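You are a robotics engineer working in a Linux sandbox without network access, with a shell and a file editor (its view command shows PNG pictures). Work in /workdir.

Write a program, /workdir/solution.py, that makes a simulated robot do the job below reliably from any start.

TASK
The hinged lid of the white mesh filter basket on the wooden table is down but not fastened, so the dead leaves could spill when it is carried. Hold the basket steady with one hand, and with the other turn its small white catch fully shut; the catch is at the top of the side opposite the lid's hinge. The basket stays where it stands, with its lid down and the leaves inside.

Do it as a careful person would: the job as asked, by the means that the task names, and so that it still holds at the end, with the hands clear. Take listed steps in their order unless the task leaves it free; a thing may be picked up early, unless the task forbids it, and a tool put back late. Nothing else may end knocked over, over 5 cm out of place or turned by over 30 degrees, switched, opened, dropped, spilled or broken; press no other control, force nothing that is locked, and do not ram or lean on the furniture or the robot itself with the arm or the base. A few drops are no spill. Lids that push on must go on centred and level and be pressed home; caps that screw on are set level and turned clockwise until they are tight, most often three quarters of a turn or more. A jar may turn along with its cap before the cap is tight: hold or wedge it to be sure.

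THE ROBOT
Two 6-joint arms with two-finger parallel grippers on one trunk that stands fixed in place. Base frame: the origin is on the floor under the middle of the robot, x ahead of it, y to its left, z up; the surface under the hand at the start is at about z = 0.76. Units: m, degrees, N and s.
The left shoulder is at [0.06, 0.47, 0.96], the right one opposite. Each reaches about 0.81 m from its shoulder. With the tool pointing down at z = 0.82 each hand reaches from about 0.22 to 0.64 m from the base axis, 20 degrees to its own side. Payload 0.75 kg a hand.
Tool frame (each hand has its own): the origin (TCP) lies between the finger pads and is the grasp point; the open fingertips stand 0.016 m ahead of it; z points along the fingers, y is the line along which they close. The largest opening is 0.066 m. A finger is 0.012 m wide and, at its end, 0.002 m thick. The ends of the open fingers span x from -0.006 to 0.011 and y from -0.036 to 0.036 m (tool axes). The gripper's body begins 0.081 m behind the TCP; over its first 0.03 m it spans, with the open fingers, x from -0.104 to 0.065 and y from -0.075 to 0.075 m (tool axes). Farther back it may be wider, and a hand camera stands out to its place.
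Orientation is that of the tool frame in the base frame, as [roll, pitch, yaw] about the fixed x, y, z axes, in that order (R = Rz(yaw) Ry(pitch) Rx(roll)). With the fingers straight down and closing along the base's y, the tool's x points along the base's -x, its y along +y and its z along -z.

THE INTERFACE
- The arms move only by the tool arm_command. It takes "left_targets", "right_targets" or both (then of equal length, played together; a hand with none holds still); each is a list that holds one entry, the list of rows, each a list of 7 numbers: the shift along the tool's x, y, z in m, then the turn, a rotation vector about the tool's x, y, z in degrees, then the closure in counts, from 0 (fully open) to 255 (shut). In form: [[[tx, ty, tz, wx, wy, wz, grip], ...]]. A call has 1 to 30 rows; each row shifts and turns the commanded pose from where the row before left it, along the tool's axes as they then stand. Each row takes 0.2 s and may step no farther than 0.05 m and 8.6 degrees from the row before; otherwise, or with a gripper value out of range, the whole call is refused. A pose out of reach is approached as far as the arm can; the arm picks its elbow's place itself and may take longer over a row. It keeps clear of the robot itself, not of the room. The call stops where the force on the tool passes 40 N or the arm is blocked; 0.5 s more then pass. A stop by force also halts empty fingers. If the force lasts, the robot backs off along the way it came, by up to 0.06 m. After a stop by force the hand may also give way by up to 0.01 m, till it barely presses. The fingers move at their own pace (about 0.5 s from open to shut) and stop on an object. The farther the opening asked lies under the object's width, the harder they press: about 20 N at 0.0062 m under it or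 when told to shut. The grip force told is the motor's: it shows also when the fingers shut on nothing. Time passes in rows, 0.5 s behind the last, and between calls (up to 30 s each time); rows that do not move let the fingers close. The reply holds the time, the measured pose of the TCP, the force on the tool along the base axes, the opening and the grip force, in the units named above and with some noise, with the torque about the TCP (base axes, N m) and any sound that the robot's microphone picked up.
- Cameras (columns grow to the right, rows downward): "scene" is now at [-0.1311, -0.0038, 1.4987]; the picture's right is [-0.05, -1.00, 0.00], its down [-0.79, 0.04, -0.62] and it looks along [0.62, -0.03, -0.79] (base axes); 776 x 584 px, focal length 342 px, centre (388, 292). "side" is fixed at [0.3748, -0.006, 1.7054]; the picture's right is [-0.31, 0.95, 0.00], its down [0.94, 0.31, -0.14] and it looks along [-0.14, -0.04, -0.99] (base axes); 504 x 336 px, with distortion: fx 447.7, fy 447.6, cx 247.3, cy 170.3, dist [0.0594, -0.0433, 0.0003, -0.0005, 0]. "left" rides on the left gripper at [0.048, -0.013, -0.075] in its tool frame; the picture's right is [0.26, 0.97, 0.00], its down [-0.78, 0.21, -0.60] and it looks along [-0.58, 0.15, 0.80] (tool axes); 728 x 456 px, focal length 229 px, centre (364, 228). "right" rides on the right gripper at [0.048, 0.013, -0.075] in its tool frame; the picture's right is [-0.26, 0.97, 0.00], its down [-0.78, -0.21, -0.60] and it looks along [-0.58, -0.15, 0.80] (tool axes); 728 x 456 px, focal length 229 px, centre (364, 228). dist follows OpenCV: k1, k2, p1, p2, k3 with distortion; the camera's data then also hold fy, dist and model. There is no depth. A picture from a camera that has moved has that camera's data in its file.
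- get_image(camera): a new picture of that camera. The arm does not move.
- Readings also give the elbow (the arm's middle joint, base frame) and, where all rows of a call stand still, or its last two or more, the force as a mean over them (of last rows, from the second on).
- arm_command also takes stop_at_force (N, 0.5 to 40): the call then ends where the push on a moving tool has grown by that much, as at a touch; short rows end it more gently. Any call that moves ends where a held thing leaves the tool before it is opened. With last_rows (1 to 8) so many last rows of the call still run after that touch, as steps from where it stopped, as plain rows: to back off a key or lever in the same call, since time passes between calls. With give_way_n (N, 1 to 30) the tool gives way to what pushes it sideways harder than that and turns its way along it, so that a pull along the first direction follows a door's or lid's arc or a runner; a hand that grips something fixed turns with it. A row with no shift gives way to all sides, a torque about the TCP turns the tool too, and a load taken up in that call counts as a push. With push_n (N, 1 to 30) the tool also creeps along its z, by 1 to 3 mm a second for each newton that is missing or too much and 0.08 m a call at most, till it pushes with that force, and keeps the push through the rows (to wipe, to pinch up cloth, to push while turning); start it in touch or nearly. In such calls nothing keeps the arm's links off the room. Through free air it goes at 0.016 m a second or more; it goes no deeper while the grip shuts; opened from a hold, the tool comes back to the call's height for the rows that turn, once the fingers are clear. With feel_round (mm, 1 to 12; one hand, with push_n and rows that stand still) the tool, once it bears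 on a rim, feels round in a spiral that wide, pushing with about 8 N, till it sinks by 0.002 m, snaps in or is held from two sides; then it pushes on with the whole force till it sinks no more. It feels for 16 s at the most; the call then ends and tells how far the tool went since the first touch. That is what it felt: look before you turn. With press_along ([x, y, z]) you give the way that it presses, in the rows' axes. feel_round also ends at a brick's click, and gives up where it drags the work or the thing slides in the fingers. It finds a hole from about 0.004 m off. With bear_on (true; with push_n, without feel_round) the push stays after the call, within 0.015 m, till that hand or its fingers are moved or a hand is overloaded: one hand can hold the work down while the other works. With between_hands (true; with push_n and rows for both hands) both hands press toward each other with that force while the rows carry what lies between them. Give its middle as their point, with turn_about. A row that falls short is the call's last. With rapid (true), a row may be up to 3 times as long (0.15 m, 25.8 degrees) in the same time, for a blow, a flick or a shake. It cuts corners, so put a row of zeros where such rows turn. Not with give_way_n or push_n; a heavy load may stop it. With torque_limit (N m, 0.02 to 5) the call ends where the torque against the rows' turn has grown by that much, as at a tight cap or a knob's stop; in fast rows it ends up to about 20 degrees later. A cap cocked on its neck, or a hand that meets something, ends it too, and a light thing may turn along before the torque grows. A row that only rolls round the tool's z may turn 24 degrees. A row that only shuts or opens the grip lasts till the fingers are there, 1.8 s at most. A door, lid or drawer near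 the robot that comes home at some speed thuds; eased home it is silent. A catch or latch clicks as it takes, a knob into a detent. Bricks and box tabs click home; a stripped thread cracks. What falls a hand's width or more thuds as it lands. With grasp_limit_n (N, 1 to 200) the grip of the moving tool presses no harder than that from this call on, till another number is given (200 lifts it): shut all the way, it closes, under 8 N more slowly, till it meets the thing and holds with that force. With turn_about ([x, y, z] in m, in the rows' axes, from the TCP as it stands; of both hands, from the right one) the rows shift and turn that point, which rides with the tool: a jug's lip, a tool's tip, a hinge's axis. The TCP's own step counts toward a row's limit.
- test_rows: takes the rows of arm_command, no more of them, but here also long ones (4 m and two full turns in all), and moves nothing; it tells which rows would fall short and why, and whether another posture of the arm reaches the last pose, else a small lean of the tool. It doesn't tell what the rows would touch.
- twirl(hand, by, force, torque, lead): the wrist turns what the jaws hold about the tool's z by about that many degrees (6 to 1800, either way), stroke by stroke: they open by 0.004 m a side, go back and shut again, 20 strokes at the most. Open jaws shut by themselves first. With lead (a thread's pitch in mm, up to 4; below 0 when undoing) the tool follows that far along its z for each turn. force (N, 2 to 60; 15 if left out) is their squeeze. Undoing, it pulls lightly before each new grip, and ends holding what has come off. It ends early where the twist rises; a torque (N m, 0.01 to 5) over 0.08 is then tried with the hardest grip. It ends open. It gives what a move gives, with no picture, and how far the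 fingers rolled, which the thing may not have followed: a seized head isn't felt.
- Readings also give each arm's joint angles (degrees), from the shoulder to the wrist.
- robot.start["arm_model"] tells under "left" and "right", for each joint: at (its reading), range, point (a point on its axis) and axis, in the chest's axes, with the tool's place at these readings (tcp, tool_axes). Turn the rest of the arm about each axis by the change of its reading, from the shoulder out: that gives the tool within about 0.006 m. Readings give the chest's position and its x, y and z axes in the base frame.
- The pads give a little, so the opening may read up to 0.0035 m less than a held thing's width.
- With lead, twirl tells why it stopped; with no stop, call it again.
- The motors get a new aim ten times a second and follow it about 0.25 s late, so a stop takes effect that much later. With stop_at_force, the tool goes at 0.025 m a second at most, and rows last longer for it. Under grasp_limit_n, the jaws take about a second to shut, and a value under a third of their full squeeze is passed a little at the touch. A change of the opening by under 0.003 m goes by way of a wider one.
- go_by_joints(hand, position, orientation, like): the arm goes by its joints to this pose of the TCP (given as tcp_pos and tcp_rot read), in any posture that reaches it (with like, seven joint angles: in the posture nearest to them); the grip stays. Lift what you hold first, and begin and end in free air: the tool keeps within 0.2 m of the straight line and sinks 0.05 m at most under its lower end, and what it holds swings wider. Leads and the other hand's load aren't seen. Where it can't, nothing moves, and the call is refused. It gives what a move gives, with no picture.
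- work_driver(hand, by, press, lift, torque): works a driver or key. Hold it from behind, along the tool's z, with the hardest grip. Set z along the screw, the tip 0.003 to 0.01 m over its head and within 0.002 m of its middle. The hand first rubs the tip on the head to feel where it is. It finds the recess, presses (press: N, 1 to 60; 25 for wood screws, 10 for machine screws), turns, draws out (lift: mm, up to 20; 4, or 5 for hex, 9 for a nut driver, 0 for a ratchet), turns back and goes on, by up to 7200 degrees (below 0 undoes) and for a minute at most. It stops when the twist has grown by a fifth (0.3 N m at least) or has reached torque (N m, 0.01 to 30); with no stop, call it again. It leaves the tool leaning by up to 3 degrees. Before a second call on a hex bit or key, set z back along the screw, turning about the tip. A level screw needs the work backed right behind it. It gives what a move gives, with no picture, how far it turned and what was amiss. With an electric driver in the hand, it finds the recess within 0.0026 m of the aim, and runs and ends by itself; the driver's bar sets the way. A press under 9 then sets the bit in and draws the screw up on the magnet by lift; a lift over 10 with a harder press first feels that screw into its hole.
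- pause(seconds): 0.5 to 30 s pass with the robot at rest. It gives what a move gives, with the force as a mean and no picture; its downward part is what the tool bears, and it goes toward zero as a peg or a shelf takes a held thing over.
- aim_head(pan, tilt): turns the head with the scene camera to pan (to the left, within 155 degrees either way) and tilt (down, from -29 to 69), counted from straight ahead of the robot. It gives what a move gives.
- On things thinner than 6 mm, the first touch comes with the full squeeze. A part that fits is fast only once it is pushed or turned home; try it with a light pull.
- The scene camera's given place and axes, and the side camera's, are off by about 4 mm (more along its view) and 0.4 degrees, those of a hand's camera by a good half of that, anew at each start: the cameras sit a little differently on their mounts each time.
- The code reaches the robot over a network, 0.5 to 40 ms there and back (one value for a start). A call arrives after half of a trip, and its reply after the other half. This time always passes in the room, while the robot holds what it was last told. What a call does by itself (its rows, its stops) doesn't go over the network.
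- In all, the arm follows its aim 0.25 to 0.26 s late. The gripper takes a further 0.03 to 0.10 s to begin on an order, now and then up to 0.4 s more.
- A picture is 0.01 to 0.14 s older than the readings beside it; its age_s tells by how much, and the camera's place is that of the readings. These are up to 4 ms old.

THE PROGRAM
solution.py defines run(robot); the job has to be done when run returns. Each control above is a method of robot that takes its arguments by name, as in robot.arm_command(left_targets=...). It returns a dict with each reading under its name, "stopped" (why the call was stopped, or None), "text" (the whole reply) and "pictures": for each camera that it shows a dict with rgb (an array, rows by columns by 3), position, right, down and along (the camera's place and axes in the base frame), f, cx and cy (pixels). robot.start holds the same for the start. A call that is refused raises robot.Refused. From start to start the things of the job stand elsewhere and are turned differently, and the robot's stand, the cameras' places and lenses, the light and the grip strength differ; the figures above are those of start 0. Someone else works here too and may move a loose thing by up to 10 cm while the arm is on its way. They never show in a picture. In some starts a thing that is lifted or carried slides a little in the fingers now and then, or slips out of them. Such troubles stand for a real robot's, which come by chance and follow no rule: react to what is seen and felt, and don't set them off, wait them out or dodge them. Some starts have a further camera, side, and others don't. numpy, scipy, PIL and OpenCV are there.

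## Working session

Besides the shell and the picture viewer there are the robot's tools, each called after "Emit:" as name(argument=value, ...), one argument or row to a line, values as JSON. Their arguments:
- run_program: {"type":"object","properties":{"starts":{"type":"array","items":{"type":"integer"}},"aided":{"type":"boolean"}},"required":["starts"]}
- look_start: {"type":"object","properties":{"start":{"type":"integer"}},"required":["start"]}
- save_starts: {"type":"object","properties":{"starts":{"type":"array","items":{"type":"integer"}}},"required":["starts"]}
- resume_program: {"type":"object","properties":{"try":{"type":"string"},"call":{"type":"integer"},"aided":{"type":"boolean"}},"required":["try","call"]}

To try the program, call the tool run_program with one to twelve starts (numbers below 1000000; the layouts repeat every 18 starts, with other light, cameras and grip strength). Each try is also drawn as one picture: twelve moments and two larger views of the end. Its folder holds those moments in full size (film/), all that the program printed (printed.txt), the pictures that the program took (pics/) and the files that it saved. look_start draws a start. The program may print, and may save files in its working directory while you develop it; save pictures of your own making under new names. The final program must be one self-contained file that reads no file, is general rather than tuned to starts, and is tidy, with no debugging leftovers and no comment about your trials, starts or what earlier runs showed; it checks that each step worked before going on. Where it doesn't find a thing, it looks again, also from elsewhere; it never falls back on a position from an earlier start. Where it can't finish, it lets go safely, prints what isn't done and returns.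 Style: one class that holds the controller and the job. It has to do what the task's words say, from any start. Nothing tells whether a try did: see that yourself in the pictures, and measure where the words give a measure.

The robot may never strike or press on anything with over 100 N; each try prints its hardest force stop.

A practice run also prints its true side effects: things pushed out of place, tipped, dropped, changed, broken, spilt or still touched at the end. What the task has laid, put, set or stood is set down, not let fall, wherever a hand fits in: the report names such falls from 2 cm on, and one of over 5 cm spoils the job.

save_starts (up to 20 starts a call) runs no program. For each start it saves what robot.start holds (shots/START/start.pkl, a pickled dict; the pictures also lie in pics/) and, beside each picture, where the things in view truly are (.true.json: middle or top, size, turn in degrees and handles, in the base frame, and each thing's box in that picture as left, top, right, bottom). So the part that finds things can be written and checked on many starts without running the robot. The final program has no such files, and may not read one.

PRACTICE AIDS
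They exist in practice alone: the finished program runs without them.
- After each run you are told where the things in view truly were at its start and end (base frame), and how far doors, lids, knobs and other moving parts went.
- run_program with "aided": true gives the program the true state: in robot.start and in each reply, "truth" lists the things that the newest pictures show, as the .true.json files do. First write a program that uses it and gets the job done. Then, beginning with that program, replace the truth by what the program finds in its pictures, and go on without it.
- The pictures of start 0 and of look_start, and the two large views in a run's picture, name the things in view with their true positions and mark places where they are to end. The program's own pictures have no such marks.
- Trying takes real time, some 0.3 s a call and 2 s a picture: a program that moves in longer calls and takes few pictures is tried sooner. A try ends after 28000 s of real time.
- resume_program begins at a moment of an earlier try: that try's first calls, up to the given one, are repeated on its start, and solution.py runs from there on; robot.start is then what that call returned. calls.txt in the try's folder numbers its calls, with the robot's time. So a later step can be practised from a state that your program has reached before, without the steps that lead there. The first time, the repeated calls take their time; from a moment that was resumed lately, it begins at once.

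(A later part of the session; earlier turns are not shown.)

View /workdir/v/m0.png

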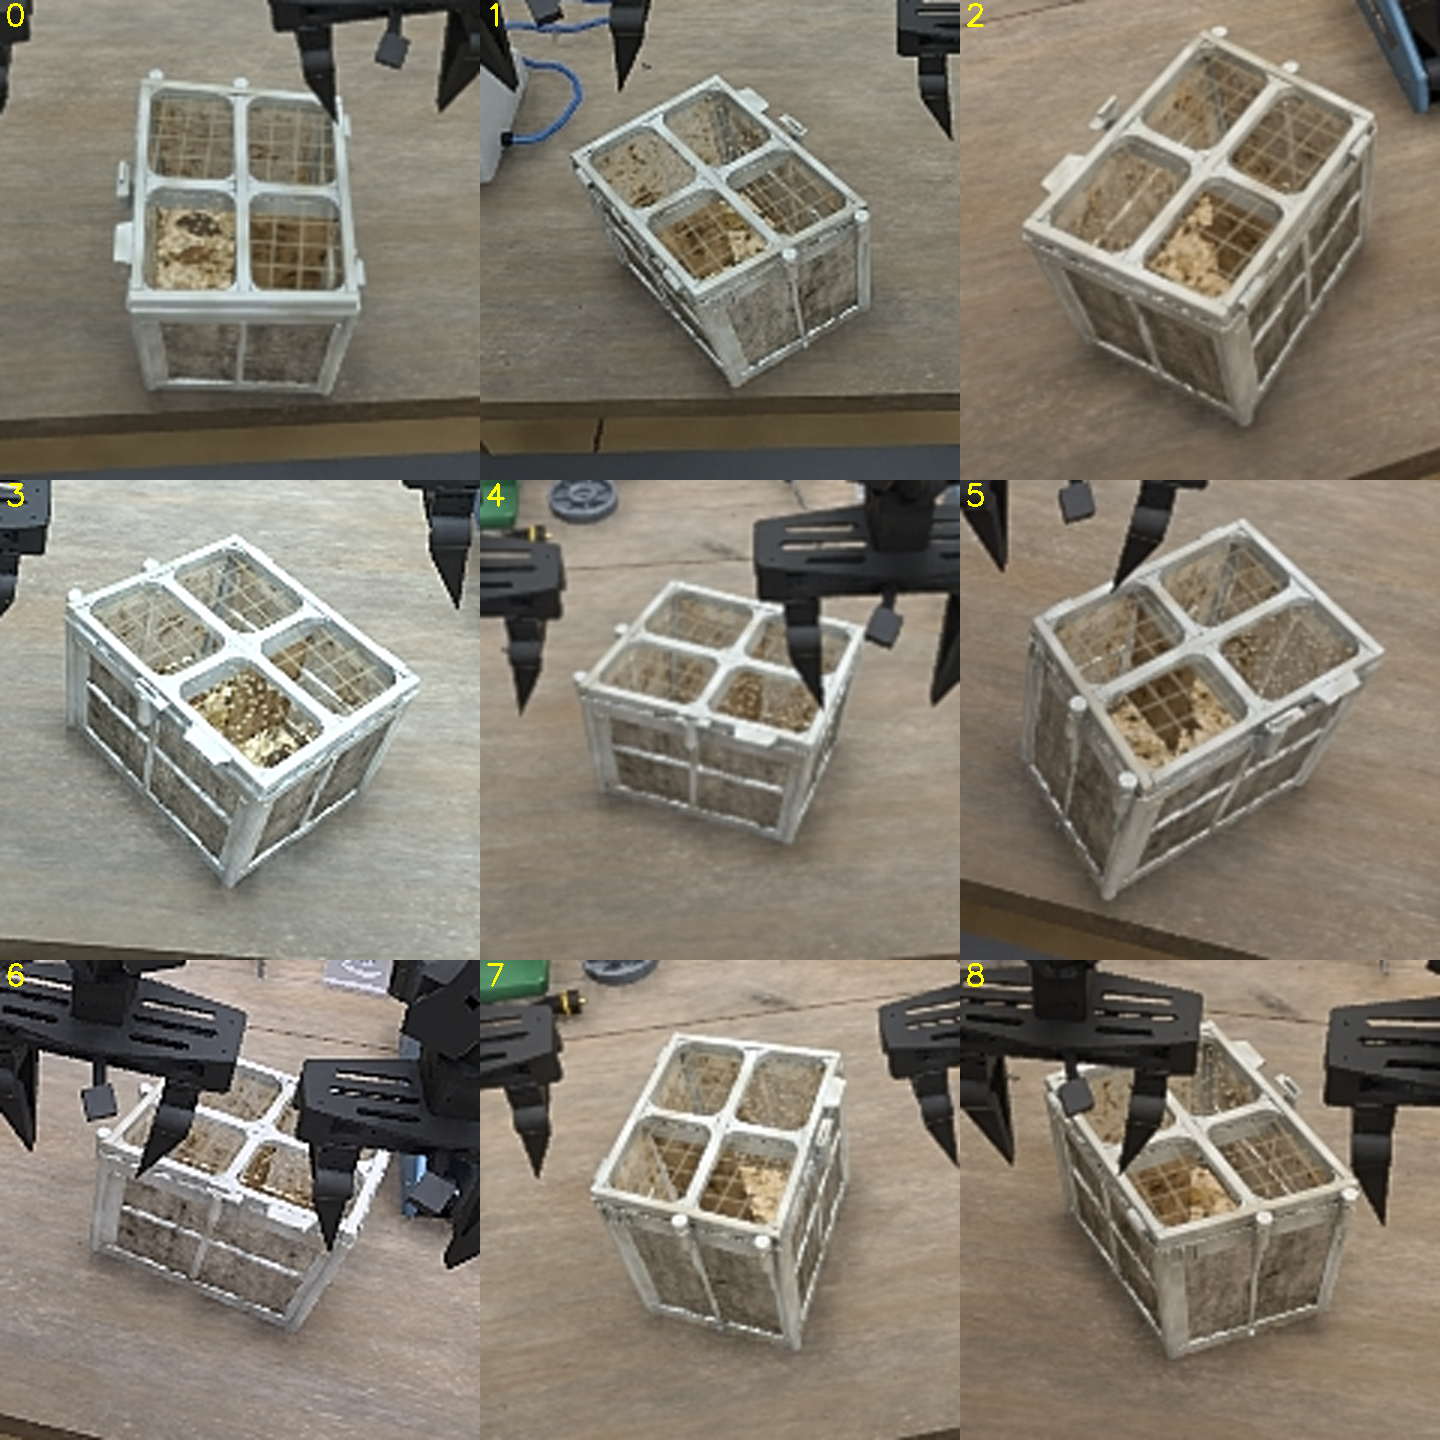

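View /workdir/v/m1.png

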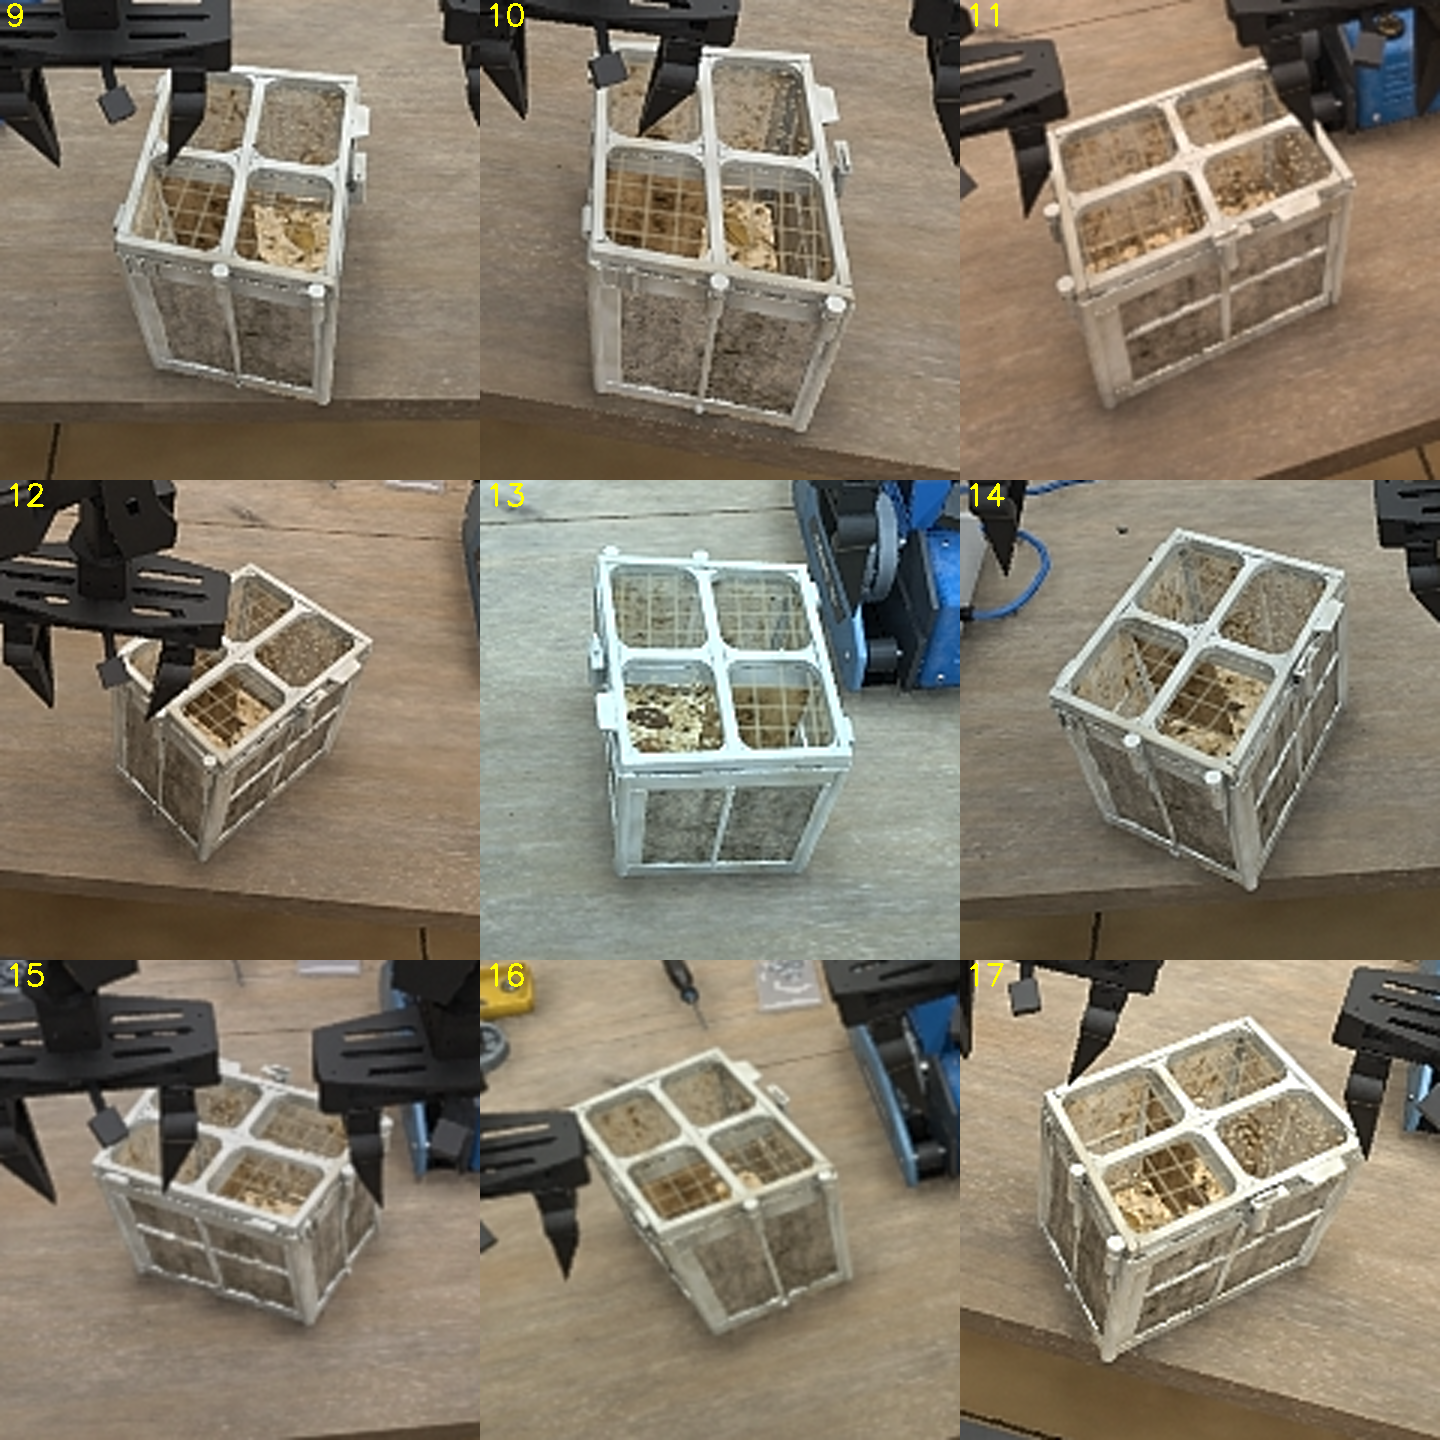

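View /workdir/v/h0.png

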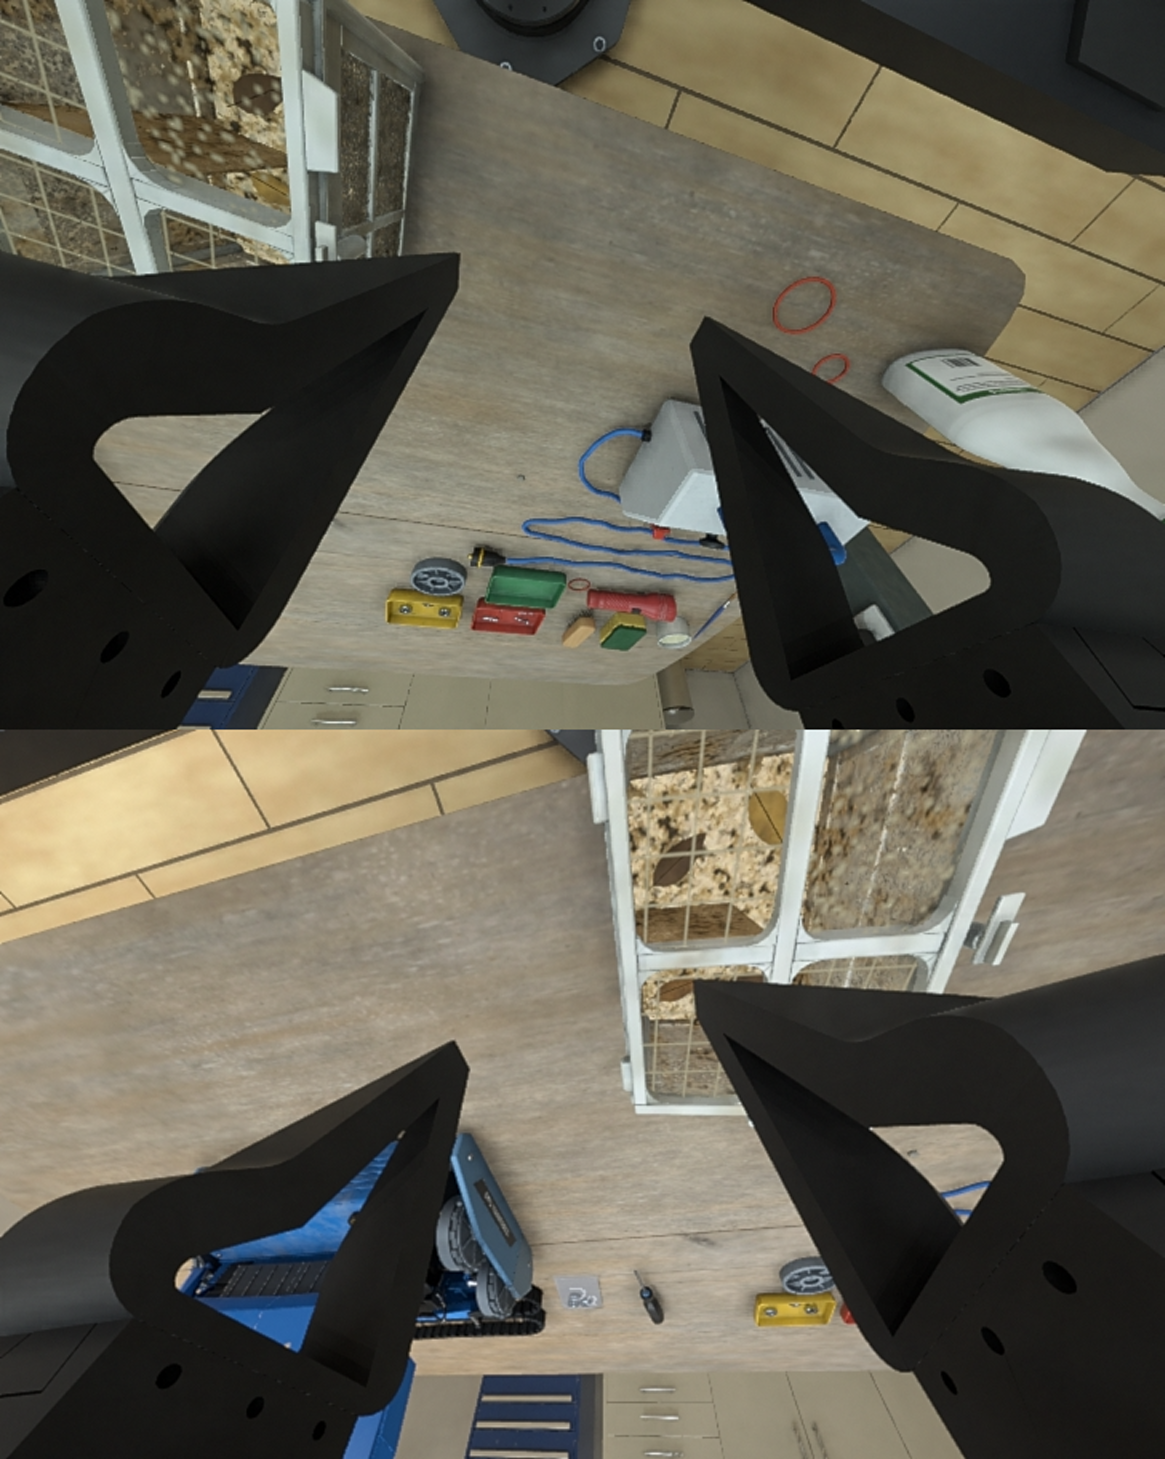

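```bash
cd /workdir; cat > lib.py <<'E'
import numpy as np, pickle
from scipy.spatial.transform import Rotation as Rot
def pose(r,h):
    return np.array(r[h+'_tcp_pos'],float), Rot.from_euler('xyz',r[h+'_tcp_rot'],degrees=True).as_matrix()
def Rz(d): return Rot.from_euler('z',d,degrees=True).as_matrix()
def Ry(d): return Rot.from_euler('y',d,degrees=True).as_matrix()
def Rx(d): return Rot.from_euler('x',d,degrees=True).as_matrix()
DOWN=np.diag([-1.,1,-1])
def rows_between(p0,R0,p1,R1,grip,step=0.03,ang=7.0,n=None):
    w=Rot.from_matrix(R0.T@R1).as_rotvec()
    if n is None: n=int(max(1,np.ceil(np.linalg.norm(p1-p0)/step),np.ceil(np.degrees(np.linalg.norm(w))/ang)))
    rows=[];R=R0
    for i in range(n):
        rows.append([*map(float,R.T@(p1-p0)/n),*map(float,np.degrees(w)/n),grip])
        R=R@Rot.from_rotvec(w/n).as_matrix()
    return rows
def truth_frame(t):
    t=t['things'] if isinstance(t,dict) else t
    d={o['name']:o for o in t}
    c=d['filter basket catch'];l=d['filter basket lid'];b=d['filter basket']
    yaw=b['yaw']+4.8
    return np.array(c['pivot']),yaw
E
cat > e1.py <<'E'
def run(robot):
    r=robot.start
    print(r['truth'] if len(str(r['truth']))<600 else str(r['truth'])[:600])
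    piv,yaw=truth_frame(r['truth'])
    log=[]
    st={'r':r}
    def go(h,p,R,g=0):
        p0,R0=pose(st['r'],h)
        rows=rows_between(p0,R0,np.array(p),R,g)
        for i in range(0,len(rows),30):
            r=robot.arm_command(**{h+'_targets':[rows[i:i+30]]})
        st['r']=r
        p1,R1=pose(r,h)
        print(h,'err',np.round((p1-p)*1000,1),np.round(np.degrees(Rot.from_matrix(R1@R.T).as_rotvec()),1),r['stopped'],list(r['pictures']),r[h+'_ft_force'],r[h+'_joint angles'],r['time'])
    def pic(c):
        r=robot.get_image(camera=c)
        log.append((c,{k:v for k,v in r.items()}))
    go('right',np.array([0.3,-0.3,1.1]),DOWN)
    print(st['r']['text'])
    go('left',np.array([0.3,0.3,1.1]),DOWN)
    pic('scene');pic('side')
    print(log[-1][1].keys(), log[-1][1]['text'])
    c=piv-0.085*Rz(yaw)[:,0]
    go('left',c+[0.02,0,0.15],DOWN);pic('left')
    go('left',c+[0.02,0,0.08],DOWN);pic('left')
    go('left',piv+[0.0,0,0.08],DOWN);pic('left')
    go('left',piv+[0.0,0,0.04],DOWN);pic('left')
    go('left',piv+[0.0,0,0.04],Rz(-45)@DOWN);pic('left')
    go('left',piv+[0.0,0,0.04],Rz(-90)@DOWN);pic('left')
    go('left',piv+[0.0,0.06,0.02],Rx(-45)@Rz(-90)@DOWN);pic('left')
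    go('left',piv+[0.0,0.08,-0.03],Rx(-70)@Rz(-90)@DOWN);pic('left')
    go('left',piv+[0.08,0.08,-0.03],Rx(-70)@Rz(-90)@DOWN);pic('left')
    go('left',piv+[0.1,0.06,0.07],Rz(-90)@DOWN);pic('left')
    go('left',piv+[0.13,-0.01,0.04],Rz(-90)@DOWN);pic('left')
    go('left',np.array([0.3,0.3,1.1]),DOWN)
    go('right',c+[0.0,-0.04,0.07],Rz(90)@DOWN);pic('right')
    go('right',c+[0.0,-0.17,0.0],Rx(55)@Rz(90)@DOWN);pic('right')
    go('right',c+[0.1,-0.08,0.07],Rz(90)@DOWN);pic('right')
    go('right',c+[0.16,-0.0,0.04],Rz(90)@DOWN);pic('right')
    go('right',np.array([0.3,-0.3,1.1]),DOWN)
    pickle.dump(log,open('log.pkl','wb'))
E
cat lib.py e1.py > solution.py
```

```text
(no output)
```

Emit:
run_program(
  starts=[0],
  aided=true,
)

```text
start 0: the program ran to its end; ended at 37 s after 36 calls; force stops 0; side effects: none; picture: runs/002_start0/film.png
truly, at the start (base frame, m): filter basket middle [0.363, -0.034, 0.839], turned 82.0 degrees; filter basket catch middle [0.366, 0.051, 0.921], turned to 0.0 degrees (shut 90.0, open 0.0); filter basket lid middle [0.361, -0.035, 0.91], turned to -0.0 degrees (shut 0.0, open 120.0); dead leaf middle [0.324, -0.063, 0.771], turned 122.0 degrees; dead leaf middle [0.389, -0.062, 0.771], turned 72.0 degrees; dead leaf middle [0.424, -0.07, 0.771], turned 102.0 degrees; dead leaf middle [0.312, 0.002, 0.771], turned 32.0 degrees; dead leaf middle [0.401, 0.002, 0.771], turned 94.0 degrees; dead leaf middle [0.435, -0.003, 0.771], turned 67.0 degrees; large o-ring middle [0.36, 0.43, 0.762], turned 90.0 degrees; rear right guide roller middle [0.587, -0.367, 0.788], turned to -0.0 degrees (shut 0.0, open 360.0); spray bottle trigger middle [0.403, 0.586, 0.985], turned to -0.0 degrees (shut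 0.0, open 20.0); power switch middle [0.649, 0.372, 0.841], turned to -14.0 degrees (shut -14.0, open 14.0); control box middle [0.59, 0.45, 0.843], turned 90.0 degrees; small o-ring middle [0.42, 0.51, 0.762], turned 90.0 degrees
truly, at the end (base frame, m): filter basket middle [0.363, -0.034, 0.839], turned 82.0 degrees; filter basket catch middle [0.366, 0.051, 0.921], turned to 0.0 degrees (shut 90.0, open 0.0); spray bottle trigger middle [0.403, 0.586, 0.985], turned to -0.0 degrees (shut 0.0, open 20.0); filter basket lid middle [0.361, -0.035, 0.91], turned to -0.0 degrees (shut 0.0, open 120.0); large o-ring middle [0.36, 0.43, 0.762], turned 90.0 degrees; dead leaf middle [0.324, -0.063, 0.771], turned 122.0 degrees; spray bottle middle [0.39, 0.62, 0.895], turned 110.0 degrees; small o-ring middle [0.42, 0.51, 0.762], turned 90.0 degrees; dead leaf middle [0.389, -0.062, 0.771], turned 72.0 degrees; dead leaf middle [0.424, -0.07, 0.771], turned 102.0 degrees; right hood latch middle [0.7, -0.436, 1.106], turned to 0.0 degrees (shut 90.0, open 0.0); control box middle [0.59, 0.45, 0.843], turned 90.0 degrees; rear right guide roller middle [0.587, -0.367, 0.788], turned to -0.0 degrees (shut 0.0, open 360.0); power switch middle [0.649, 0.372, 0.841], turned to -14.0 degrees (shut -14.0, open 14.0); cleaner hood middle [0.66, -0.545, 0.998], turned to 80.0 degrees (shut 0.0, open 100.0); dead leaf middle [0.312, 0.002, 0.771], turned 32.0 degrees
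truly, parts that move: filter basket catch turns from 90 (shut) to 0 (open) degrees: 0 at the start, 0 to 0 on the way, 0 at the end; filter basket lid turns from 0 (shut) to 120 (open) degrees: -0 at the start, -0 to -0 on the way, -0 at the end; rear right guide roller turns from 0 (shut) to 360 (open) degrees: -0 at the start, -0 to -0 on the way, -0 at the end; spray bottle trigger turns from 0 (shut) to 20 (open) degrees: -0 at the start, -0 to -0 on the way, -0 at the end; power switch turns from -14 (shut) to 14 (open) degrees: -14 at the start, -14 to -14 on the way, -14 at the end; right hood latch turns from 90 (shut) to 0 (open) degrees: 0 at the start, 0 to 0 on the way, 0 at the end; cleaner hood turns from 0 (shut) to 100 (open) degrees: 80 at the start, 80 to 80 on the way, 80 at the end; rear right wheel turns from 0 (shut) to 360 (open) degrees: -0 at the start, -0 to -0 on the way, -0 at the end
r_force: 0.0
right_joint angles: [35.4, -11.3, 0.0, 95.4, 0.2, 96.0, 35.4]
right_elbow: [0.0584, -0.4707, 1.2665]
right joints allow a turn about the tool's z of: [140.0, -210.0]
chest position: [-0.0001, 0.0001, 0.96]
chest axes: [[1.0, 0.0, 0.0], [0.0, 1.0, 0.0], [0.0, 0.0, 1.0]]
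head pan, tilt: [-2.9, 51.9]
left err [ 2.2 -1.4 -1.7] [ 0.2  0.4 -0.1] None [] [10.5, -8.4, 6.3] [35.2, -11.2, 0.0, 95.1, 0.1, 96.7, 35.1] 3.8
dict_keys(['stopped', 'text', 'taken', 'truth', 'pictures']) taken
left err [-22.2  86.5  14.9] [-0.6 -0.7 -0. ] None [] [-8.9, 12.5, -6.7] [54.2, 43.8, 0.0, 16.8, -0.2, 118.5, 54.1] 6.5
left err [-20.3  79.9  71.9] [-0.1 -0.4 -0. ] None [] [2.1, -1.5, 1.0] [54.5, 46.9, 0.0, 13.4, -0.2, 119.4, 54.3] 7.4
left err [ -0.4  -2.2 -13. ] [ 1.2  0.9 -0. ] None [] [16.4, -23.7, 6.0] [53.8, 37.0, 0.0, 49.0, 0.0, 95.5, 53.7] 8.6
left err [-0.1  0.2 -0.1] [ 0.2  0.4 -0. ] None [] [15.8, -21.5, 3.0] [53.5, 35.3, 0.0, 57.2, 0.2, 87.9, 53.4] 9.4
left err [ 0.5  1.3 -1. ] [-0.1 -0.3  0.6] None [] [16.7, -21.9, 3.9] [53.5, 34.6, 0.0, 58.5, -0.1, 86.7, 9.1] 11.4
left err [-0.6  1.   1.4] [-0.1 -0.2 -0.2] None [] [1.4, -1.9, -5.0] [53.6, 34.6, 0.0, 58.1, -0.1, 87.2, -36.6] 13.5
left err [-0.2 -3.2  2.3] [-0.5  0.2 -1.1] None [] [12.4, -8.5, -1.9] [35.2, 13.3, 0.0, 108.5, 56.7, 45.1, -93.2] 15.5
left err [ 2.7 -1.3 14.2] [-1.2 -1.6  0.5] None [] [2.9, -2.2, 5.4] [26.2, 23.0, 0.0, 122.2, 101.4, 59.2, -145.4] 17.1
left err [-4.   1.1 -3.6] [0.3 0.6 0.4] None [] [-11.1, 3.6, 3.8] [21.4, 33.2, 0.0, 105.3, 91.8, 60.8, -134.4] 18.2
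left err [ 0.8  3.  -1.2] [-0.7  0.2 -0. ] None [] [-18.4, 17.1, -7.3] [40.8, 42.0, 0.0, 39.7, 0.6, 98.1, -49.3] 20.8
left err [-19.   50.3  23.5] [-0.6 -0.4  0.1] None [] [-13.0, 12.2, -3.9] [42.0, 54.1, 0.0, 17.7, 0.1, 107.5, -47.9] 21.8
left err [ 2.5 -3.1 -3.3] [ 0.6  0.6 -0.8] None [] [11.3, -6.8, 6.4] [35.6, -10.7, 0.0, 94.9, -0.1, 96.7, 34.8] 25.1
right err [-1.4 -2.4  5.8] [ 0.1 -0.3 -0.5] None [] [-11.8, -15.9, -6.3] [52.5, 28.6, 0.0, 61.7, -0.2, 89.5, -37.1] 28.2
right err [2.8 4.1 3.7] [-0.1 -1.   0.9] None [] [2.1, 1.7, 4.4] [19.2, 9.9, 0.0, 124.1, 73.5, 53.8, -123.9] 30.4
right err [ 0.9 -3.6 -5.9] [ 0.4  1.  -0.5] None [] [-19.5, -16.1, -6.8] [40.7, 40.6, 0.0, 43.2, 0.9, 96.8, -48.8] 32.8
right err [-42.6 -61.6  17. ] [ 0.1  1.  -0.4] None [] [-4.6, -4.7, 0.5] [41.4, 57.0, 0.0, 13.4, 0.7, 110.4, -48.0] 33.8
right err [ 1.8  3.6 -3.6] [-0.1  0.3  0.9] None [] [8.8, 7.8, 5.3] [35.6, -11.1, 0.0, 95.4, 0.1, 96.2, 34.7] 37.1
```

```bash
cd /workdir; ls runs/002_start0 runs/002_start0/*/; head -c 4000 runs/002_start0/printed.txt; head -20 runs/002_start0/calls.txt | cut -c1-300
```

```text
runs/002_start0:
calls.txt
film
film.png
log.pkl
pics
printed.txt
solution.py

runs/002_start0/film/:
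00_0s.png
01_4s.png
02_4s.png
03_9s.png
04_15s.png
05_15s.png
06_21s.png
07_21s.png
08_28s.png
09_34s.png
10_34s.png
11_37s.png

runs/002_start0/pics/:
000_left.json
000_left.png
000_right.json
000_right.png
000_scene.json
000_scene.png
000_side.json
000_side.png
003_scene.json
003_scene.png
004_side.json
004_side.png
006_left.json
006_left.png
008_left.json
008_left.png
010_left.json
010_left.png
013_left.json
013_left.png
015_left.json
015_left.png
017_left.json
017_left.png
020_left.json
020_left.png
022_left.json
022_left.png
024_left.json
024_left.png
027_left.json
027_left.png
029_left.json
029_left.png
033_right.json
033_right.png
035_right.json
035_right.png
037_right.json
037_right.png
040_right.json
040_right.png
[{'name': 'filter basket', 'centre': [0.363, -0.034, 0.839], 'size': [0.18, 0.224, 0.158], 'yaw': 82.0, 'tilt': 0, 'foot_top_z': [0.76, 0.917]}, {'name': 'filter basket catch', 'centre': [0.366, 0.051, 0.921], 'handles': [[0.369, 0.051, 0.924]], 'moves': 'turns', 'axis': [0.0, 0.0, 1.0], 'pivot': [0.369, 0.051, 0.918], 'now': 0.0, 'shut_open': [90.0, 0.0]}, {'name': 'filter basket lid', 'centre': [0.361, -0.035, 0.91], 'handles': [[0.311, 0.051, 0.914]], 'moves': 'turns', 'axis': [1.0, -0.06, 0.0], 'pivot': [0.446, -0.123, 0.909], 'now': -0.0, 'shut_open': [0.0, 120.0]}, {'name': 'dead leaf', 
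right err [ 2.2  3.2 -2.8] [ 0.1  0.1 -0. ] None [] [9.2, 7.6, 5.0] [35.4, -11.3, 0.0, 95.4, 0.2, 96.0, 35.4] 2.0
time: 2.0
left_tcp_pos: [0.3182, 0.1554, 1.0295]
left_tcp_rot: [179.5, -0.5, -180.0]
left_ft_force: [4.0, -5.7, 4.0]
left_wrist_torque: [0.23, 0.3, -0.02]
left_gripper_width: 0.0662
left_finger_force: 0.1
left_joint angles: [50.6, 9.8, 0.0, 83.3, 0.1, 87.6, 50.5]
left_elbow: [0.1309, 0.3859, 1.247]
right_tcp_pos: [0.3022, -0.2968, 1.0972]
right_tcp_rot: [179.9, -0.1, -180.0]
right_ft_force: [9.2, 7.6, 5.0]
right_wrist_torque: [0.19, -0.29, -0.05]
right_gripper_width: 0.0659
right_finger_force: 0.0
right_joint angles: [35.4, -11.3, 0.0, 95.4, 0.2, 96.0, 35.4]
right_elbow: [0.0584, -0.4707, 1.2665]
right joints allow a turn about the tool's z of: [140.0, -210.0]
chest position: [-0.0001, 0.0001, 0.96]
chest axes: [[1.0, 0.0, 0.0], [0.0, 1.0, 0.0], [0.0, 0.0, 1.0]]
head pan, tilt: [-2.9, 51.9]
left err [ 2.2 -1.4 -1.7] [ 0.2  0.4 -0.1] None [] [10.5, -8.4, 6.3] [35.2, -11.2, 0.0, 95.1, 0.1, 96.7, 35.1] 3.8
dict_keys(['stopped', 'text', 'taken', 'truth', 'pictures']) taken
left err [-22.2  86.5  14.9] [-0.6 -0.7 -0. ] None [] [-8.9, 12.5, -6.7] [54.2, 43.8, 0.0, 16.8, -0.2, 118.5, 54.1] 6.5
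left err [-20.3  79.9  71.9] [-0.1 -0.4 -0. ] None [] [2.1, -1.5, 1.0] [54.5, 46.9, 0.0, 13.4, -0.2, 119.4, 54.3] 7.4
left err [ -0.4  -2.2 -13. ] [ 1.2  0.9 -0. ] None [] [16.4, -23.7, 6.0] [53.8, 37.0, 0.0, 49.0, 0.0, 95.5, 53.7] 8.6
left err [-0.1  0.2 -0.1] [ 0.2  0.4 -0. ] None [] [15.8, -21.5, 3.0] [53.5, 35.3, 0.0, 57.2, 0.2, 87.9, 53.4] 9.4
left err [ 0.5  1.3 -1. ] [-0.1 -0.3  0.6] None [] [16.7, -21.9, 3.9] [53.5, 34.6, 0.0, 58.5, -0.1, 86.7, 9.1] 11.4
left err [-0.6  1.   1.4] [-0.1 -0.2 -0.2] None [] [1.4, -1.9, -5.0] [53.6, 34.6, 0.0, 58.1, -0.1, 87.2, -36.6] 13.5
left err [-0.2 -3.2  2.3] [-0.5  0.2 -1.1] None [] [12.4, -8.5, -1.9] [35.2, 13.3, 0.0, 108.5, 56.7, 45.1, -93.2] 15.5
left err [ 2.7 -1.3 14.2] [-1.2 -1.6  0.5] None [] [2.9, -2.2, 5.4] [26.2, 23.0, 0.0, 122.2, 101.4, 59.2, -145.4] 17.1
left err [-4.   1.1 -3.6] [0.3 0.6 0.4] None [] [-11.1, 3.6, 3.8] [21.4, 33.2, 0.0, 105.3, 91.8, 60.8, -134.4] 18.2
left err [ 0.8  3.  -1.2] [-0.7  0.2 -0. ] None [] [-18.4, 17.1, -7.3] [40.8, 42.0, 0.0, 39.7, 0.6, 98.1, -49.3] 20.8
left err [-19.   50.3  23.5] [-0.6 -0.4  0.1] None [] [-13.0, 12.2, -3.9] [42.0, 54.1, 0.0, 17.7, 0.1, 107.5, -47.9] 21.8
left err [ 2.5 -3.1 -3.3] [ 0.6  0.6 -0.8] None [] [11.3, -6.8, 6.4] [35.6, -10.7, 0.0, 94.9, -0.1, 96.7, 34.8] 25.1
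right err [-1.4 -2.4  5.8] [ 0.1 -0.3 -0.5] None [] [-11.8, -15.9, -6.3] [52.5, 28.6, 0.0, 61.7, -0.2, 89.5, -37.1] 28.2
right err [2.8 4.1 3.7] [-0.1 -1.   0.9] None [] [2.1, 1.7, 4.4] [19.2, 9.9, 0.0, 124.1, 73.5, 53.8, -123.9] 30.4
right err [ 0.9 -3.6 -5.9] [ 0.4  1.  -0.5] None [] [-19.5, -16.1, -6.8] [40.7, 40.6, 0.0, 43.2, 0.9, 96.8, -48.8] 32.8
right err [-42.6 -61.6  17. ] [ 0.1  1.  -0.4] None [] [-4.6, -4.7, 0.5] [41.4, 57.0, 0.0, 13.4, 0.7, 110.4, -48.0] 33.8
right err [ 1.8  3.6 -3.6] [-0.1  0.3  0.9] None [] [8.8, 7.8, 5.3] [35.6, -11.1, 0.0, 95.4, 0.1, 96.2, 34.7] 37.1
1 2.0 s arm_command
2 3.8 s arm_command
3 3.9 s get_image
4 3.9 s get_image
5 6.5 s arm_command
6 6.5 s get_image
7 7.4 s arm_command
8 7.4 s get_image
9 8.6 s arm_command
10 8.6 s get_image
11 9.4 s arm_command
12 9.4 s get_image
13 11.4 s arm_command
14 11.4 s get_image
15 13.5 s arm_command
16 13.5 s get_image
17 15.5 s arm_command
18 15.5 s get_image
19 17.1 s arm_command
20 17.1 s get_image
```

View /workdir/runs/002_start0/film.png

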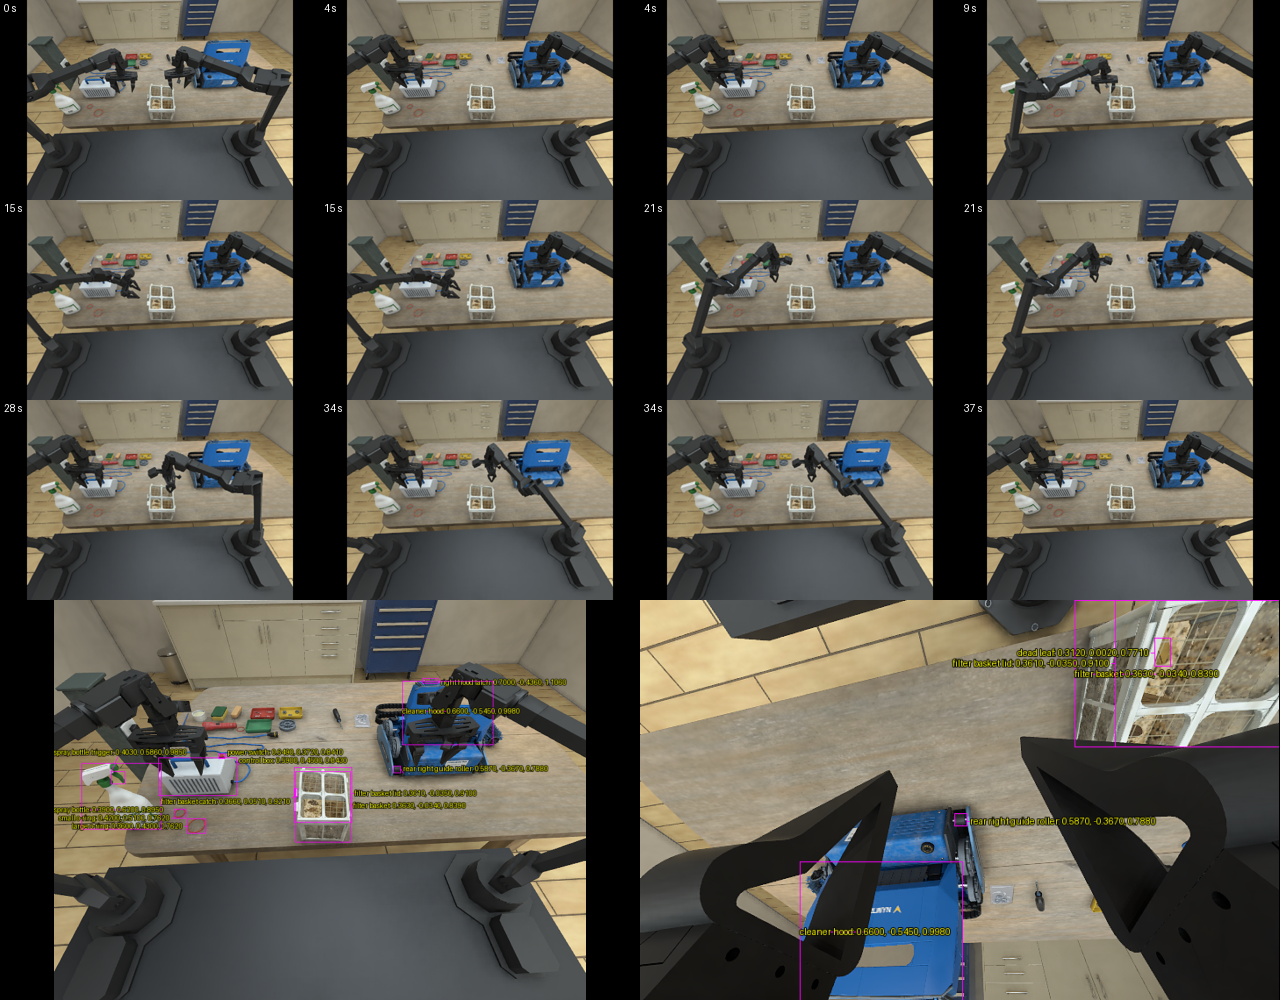

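```bash
cd /workdir; cat > sheet.py <<'E'
import sys,cv2,numpy as np
out=sys.argv[1];cols=int(sys.argv[2]);sc=float(sys.argv[3]);ims=[]
for f in sys.argv[4:]:
    im=cv2.imread(f);im=cv2.resize(im,(int(728*sc),int(456*sc)) if im.shape[1]!=776 else (int(728*sc),int(456*sc)),interpolation=cv2.INTER_CUBIC if sc>=1 else cv2.INTER_AREA)
    cv2.putText(im,'/'.join(f.split('/')[-3:]),(5,20),0,0.55,(0,255,255),2);ims.append(im)
while len(ims)%cols: ims.append(np.zeros_like(ims[0]))
cv2.imwrite(out,np.vstack([np.hstack(ims[i:i+cols]) for i in range(0,len(ims),cols)]))
E
P=runs/002_start0/pics; python3 sheet.py v/a.png 2 1 $P/010_left.png $P/013_left.png $P/015_left.png $P/017_left.png $P/020_left.png $P/022_left.png; python3 sheet.py v/b.png 2 1 $P/024_left.png $P/027_left.png $P/033_right.png $P/035_right.png $P/037_right.png $P/040_right.png
```

```text
(no output)
```

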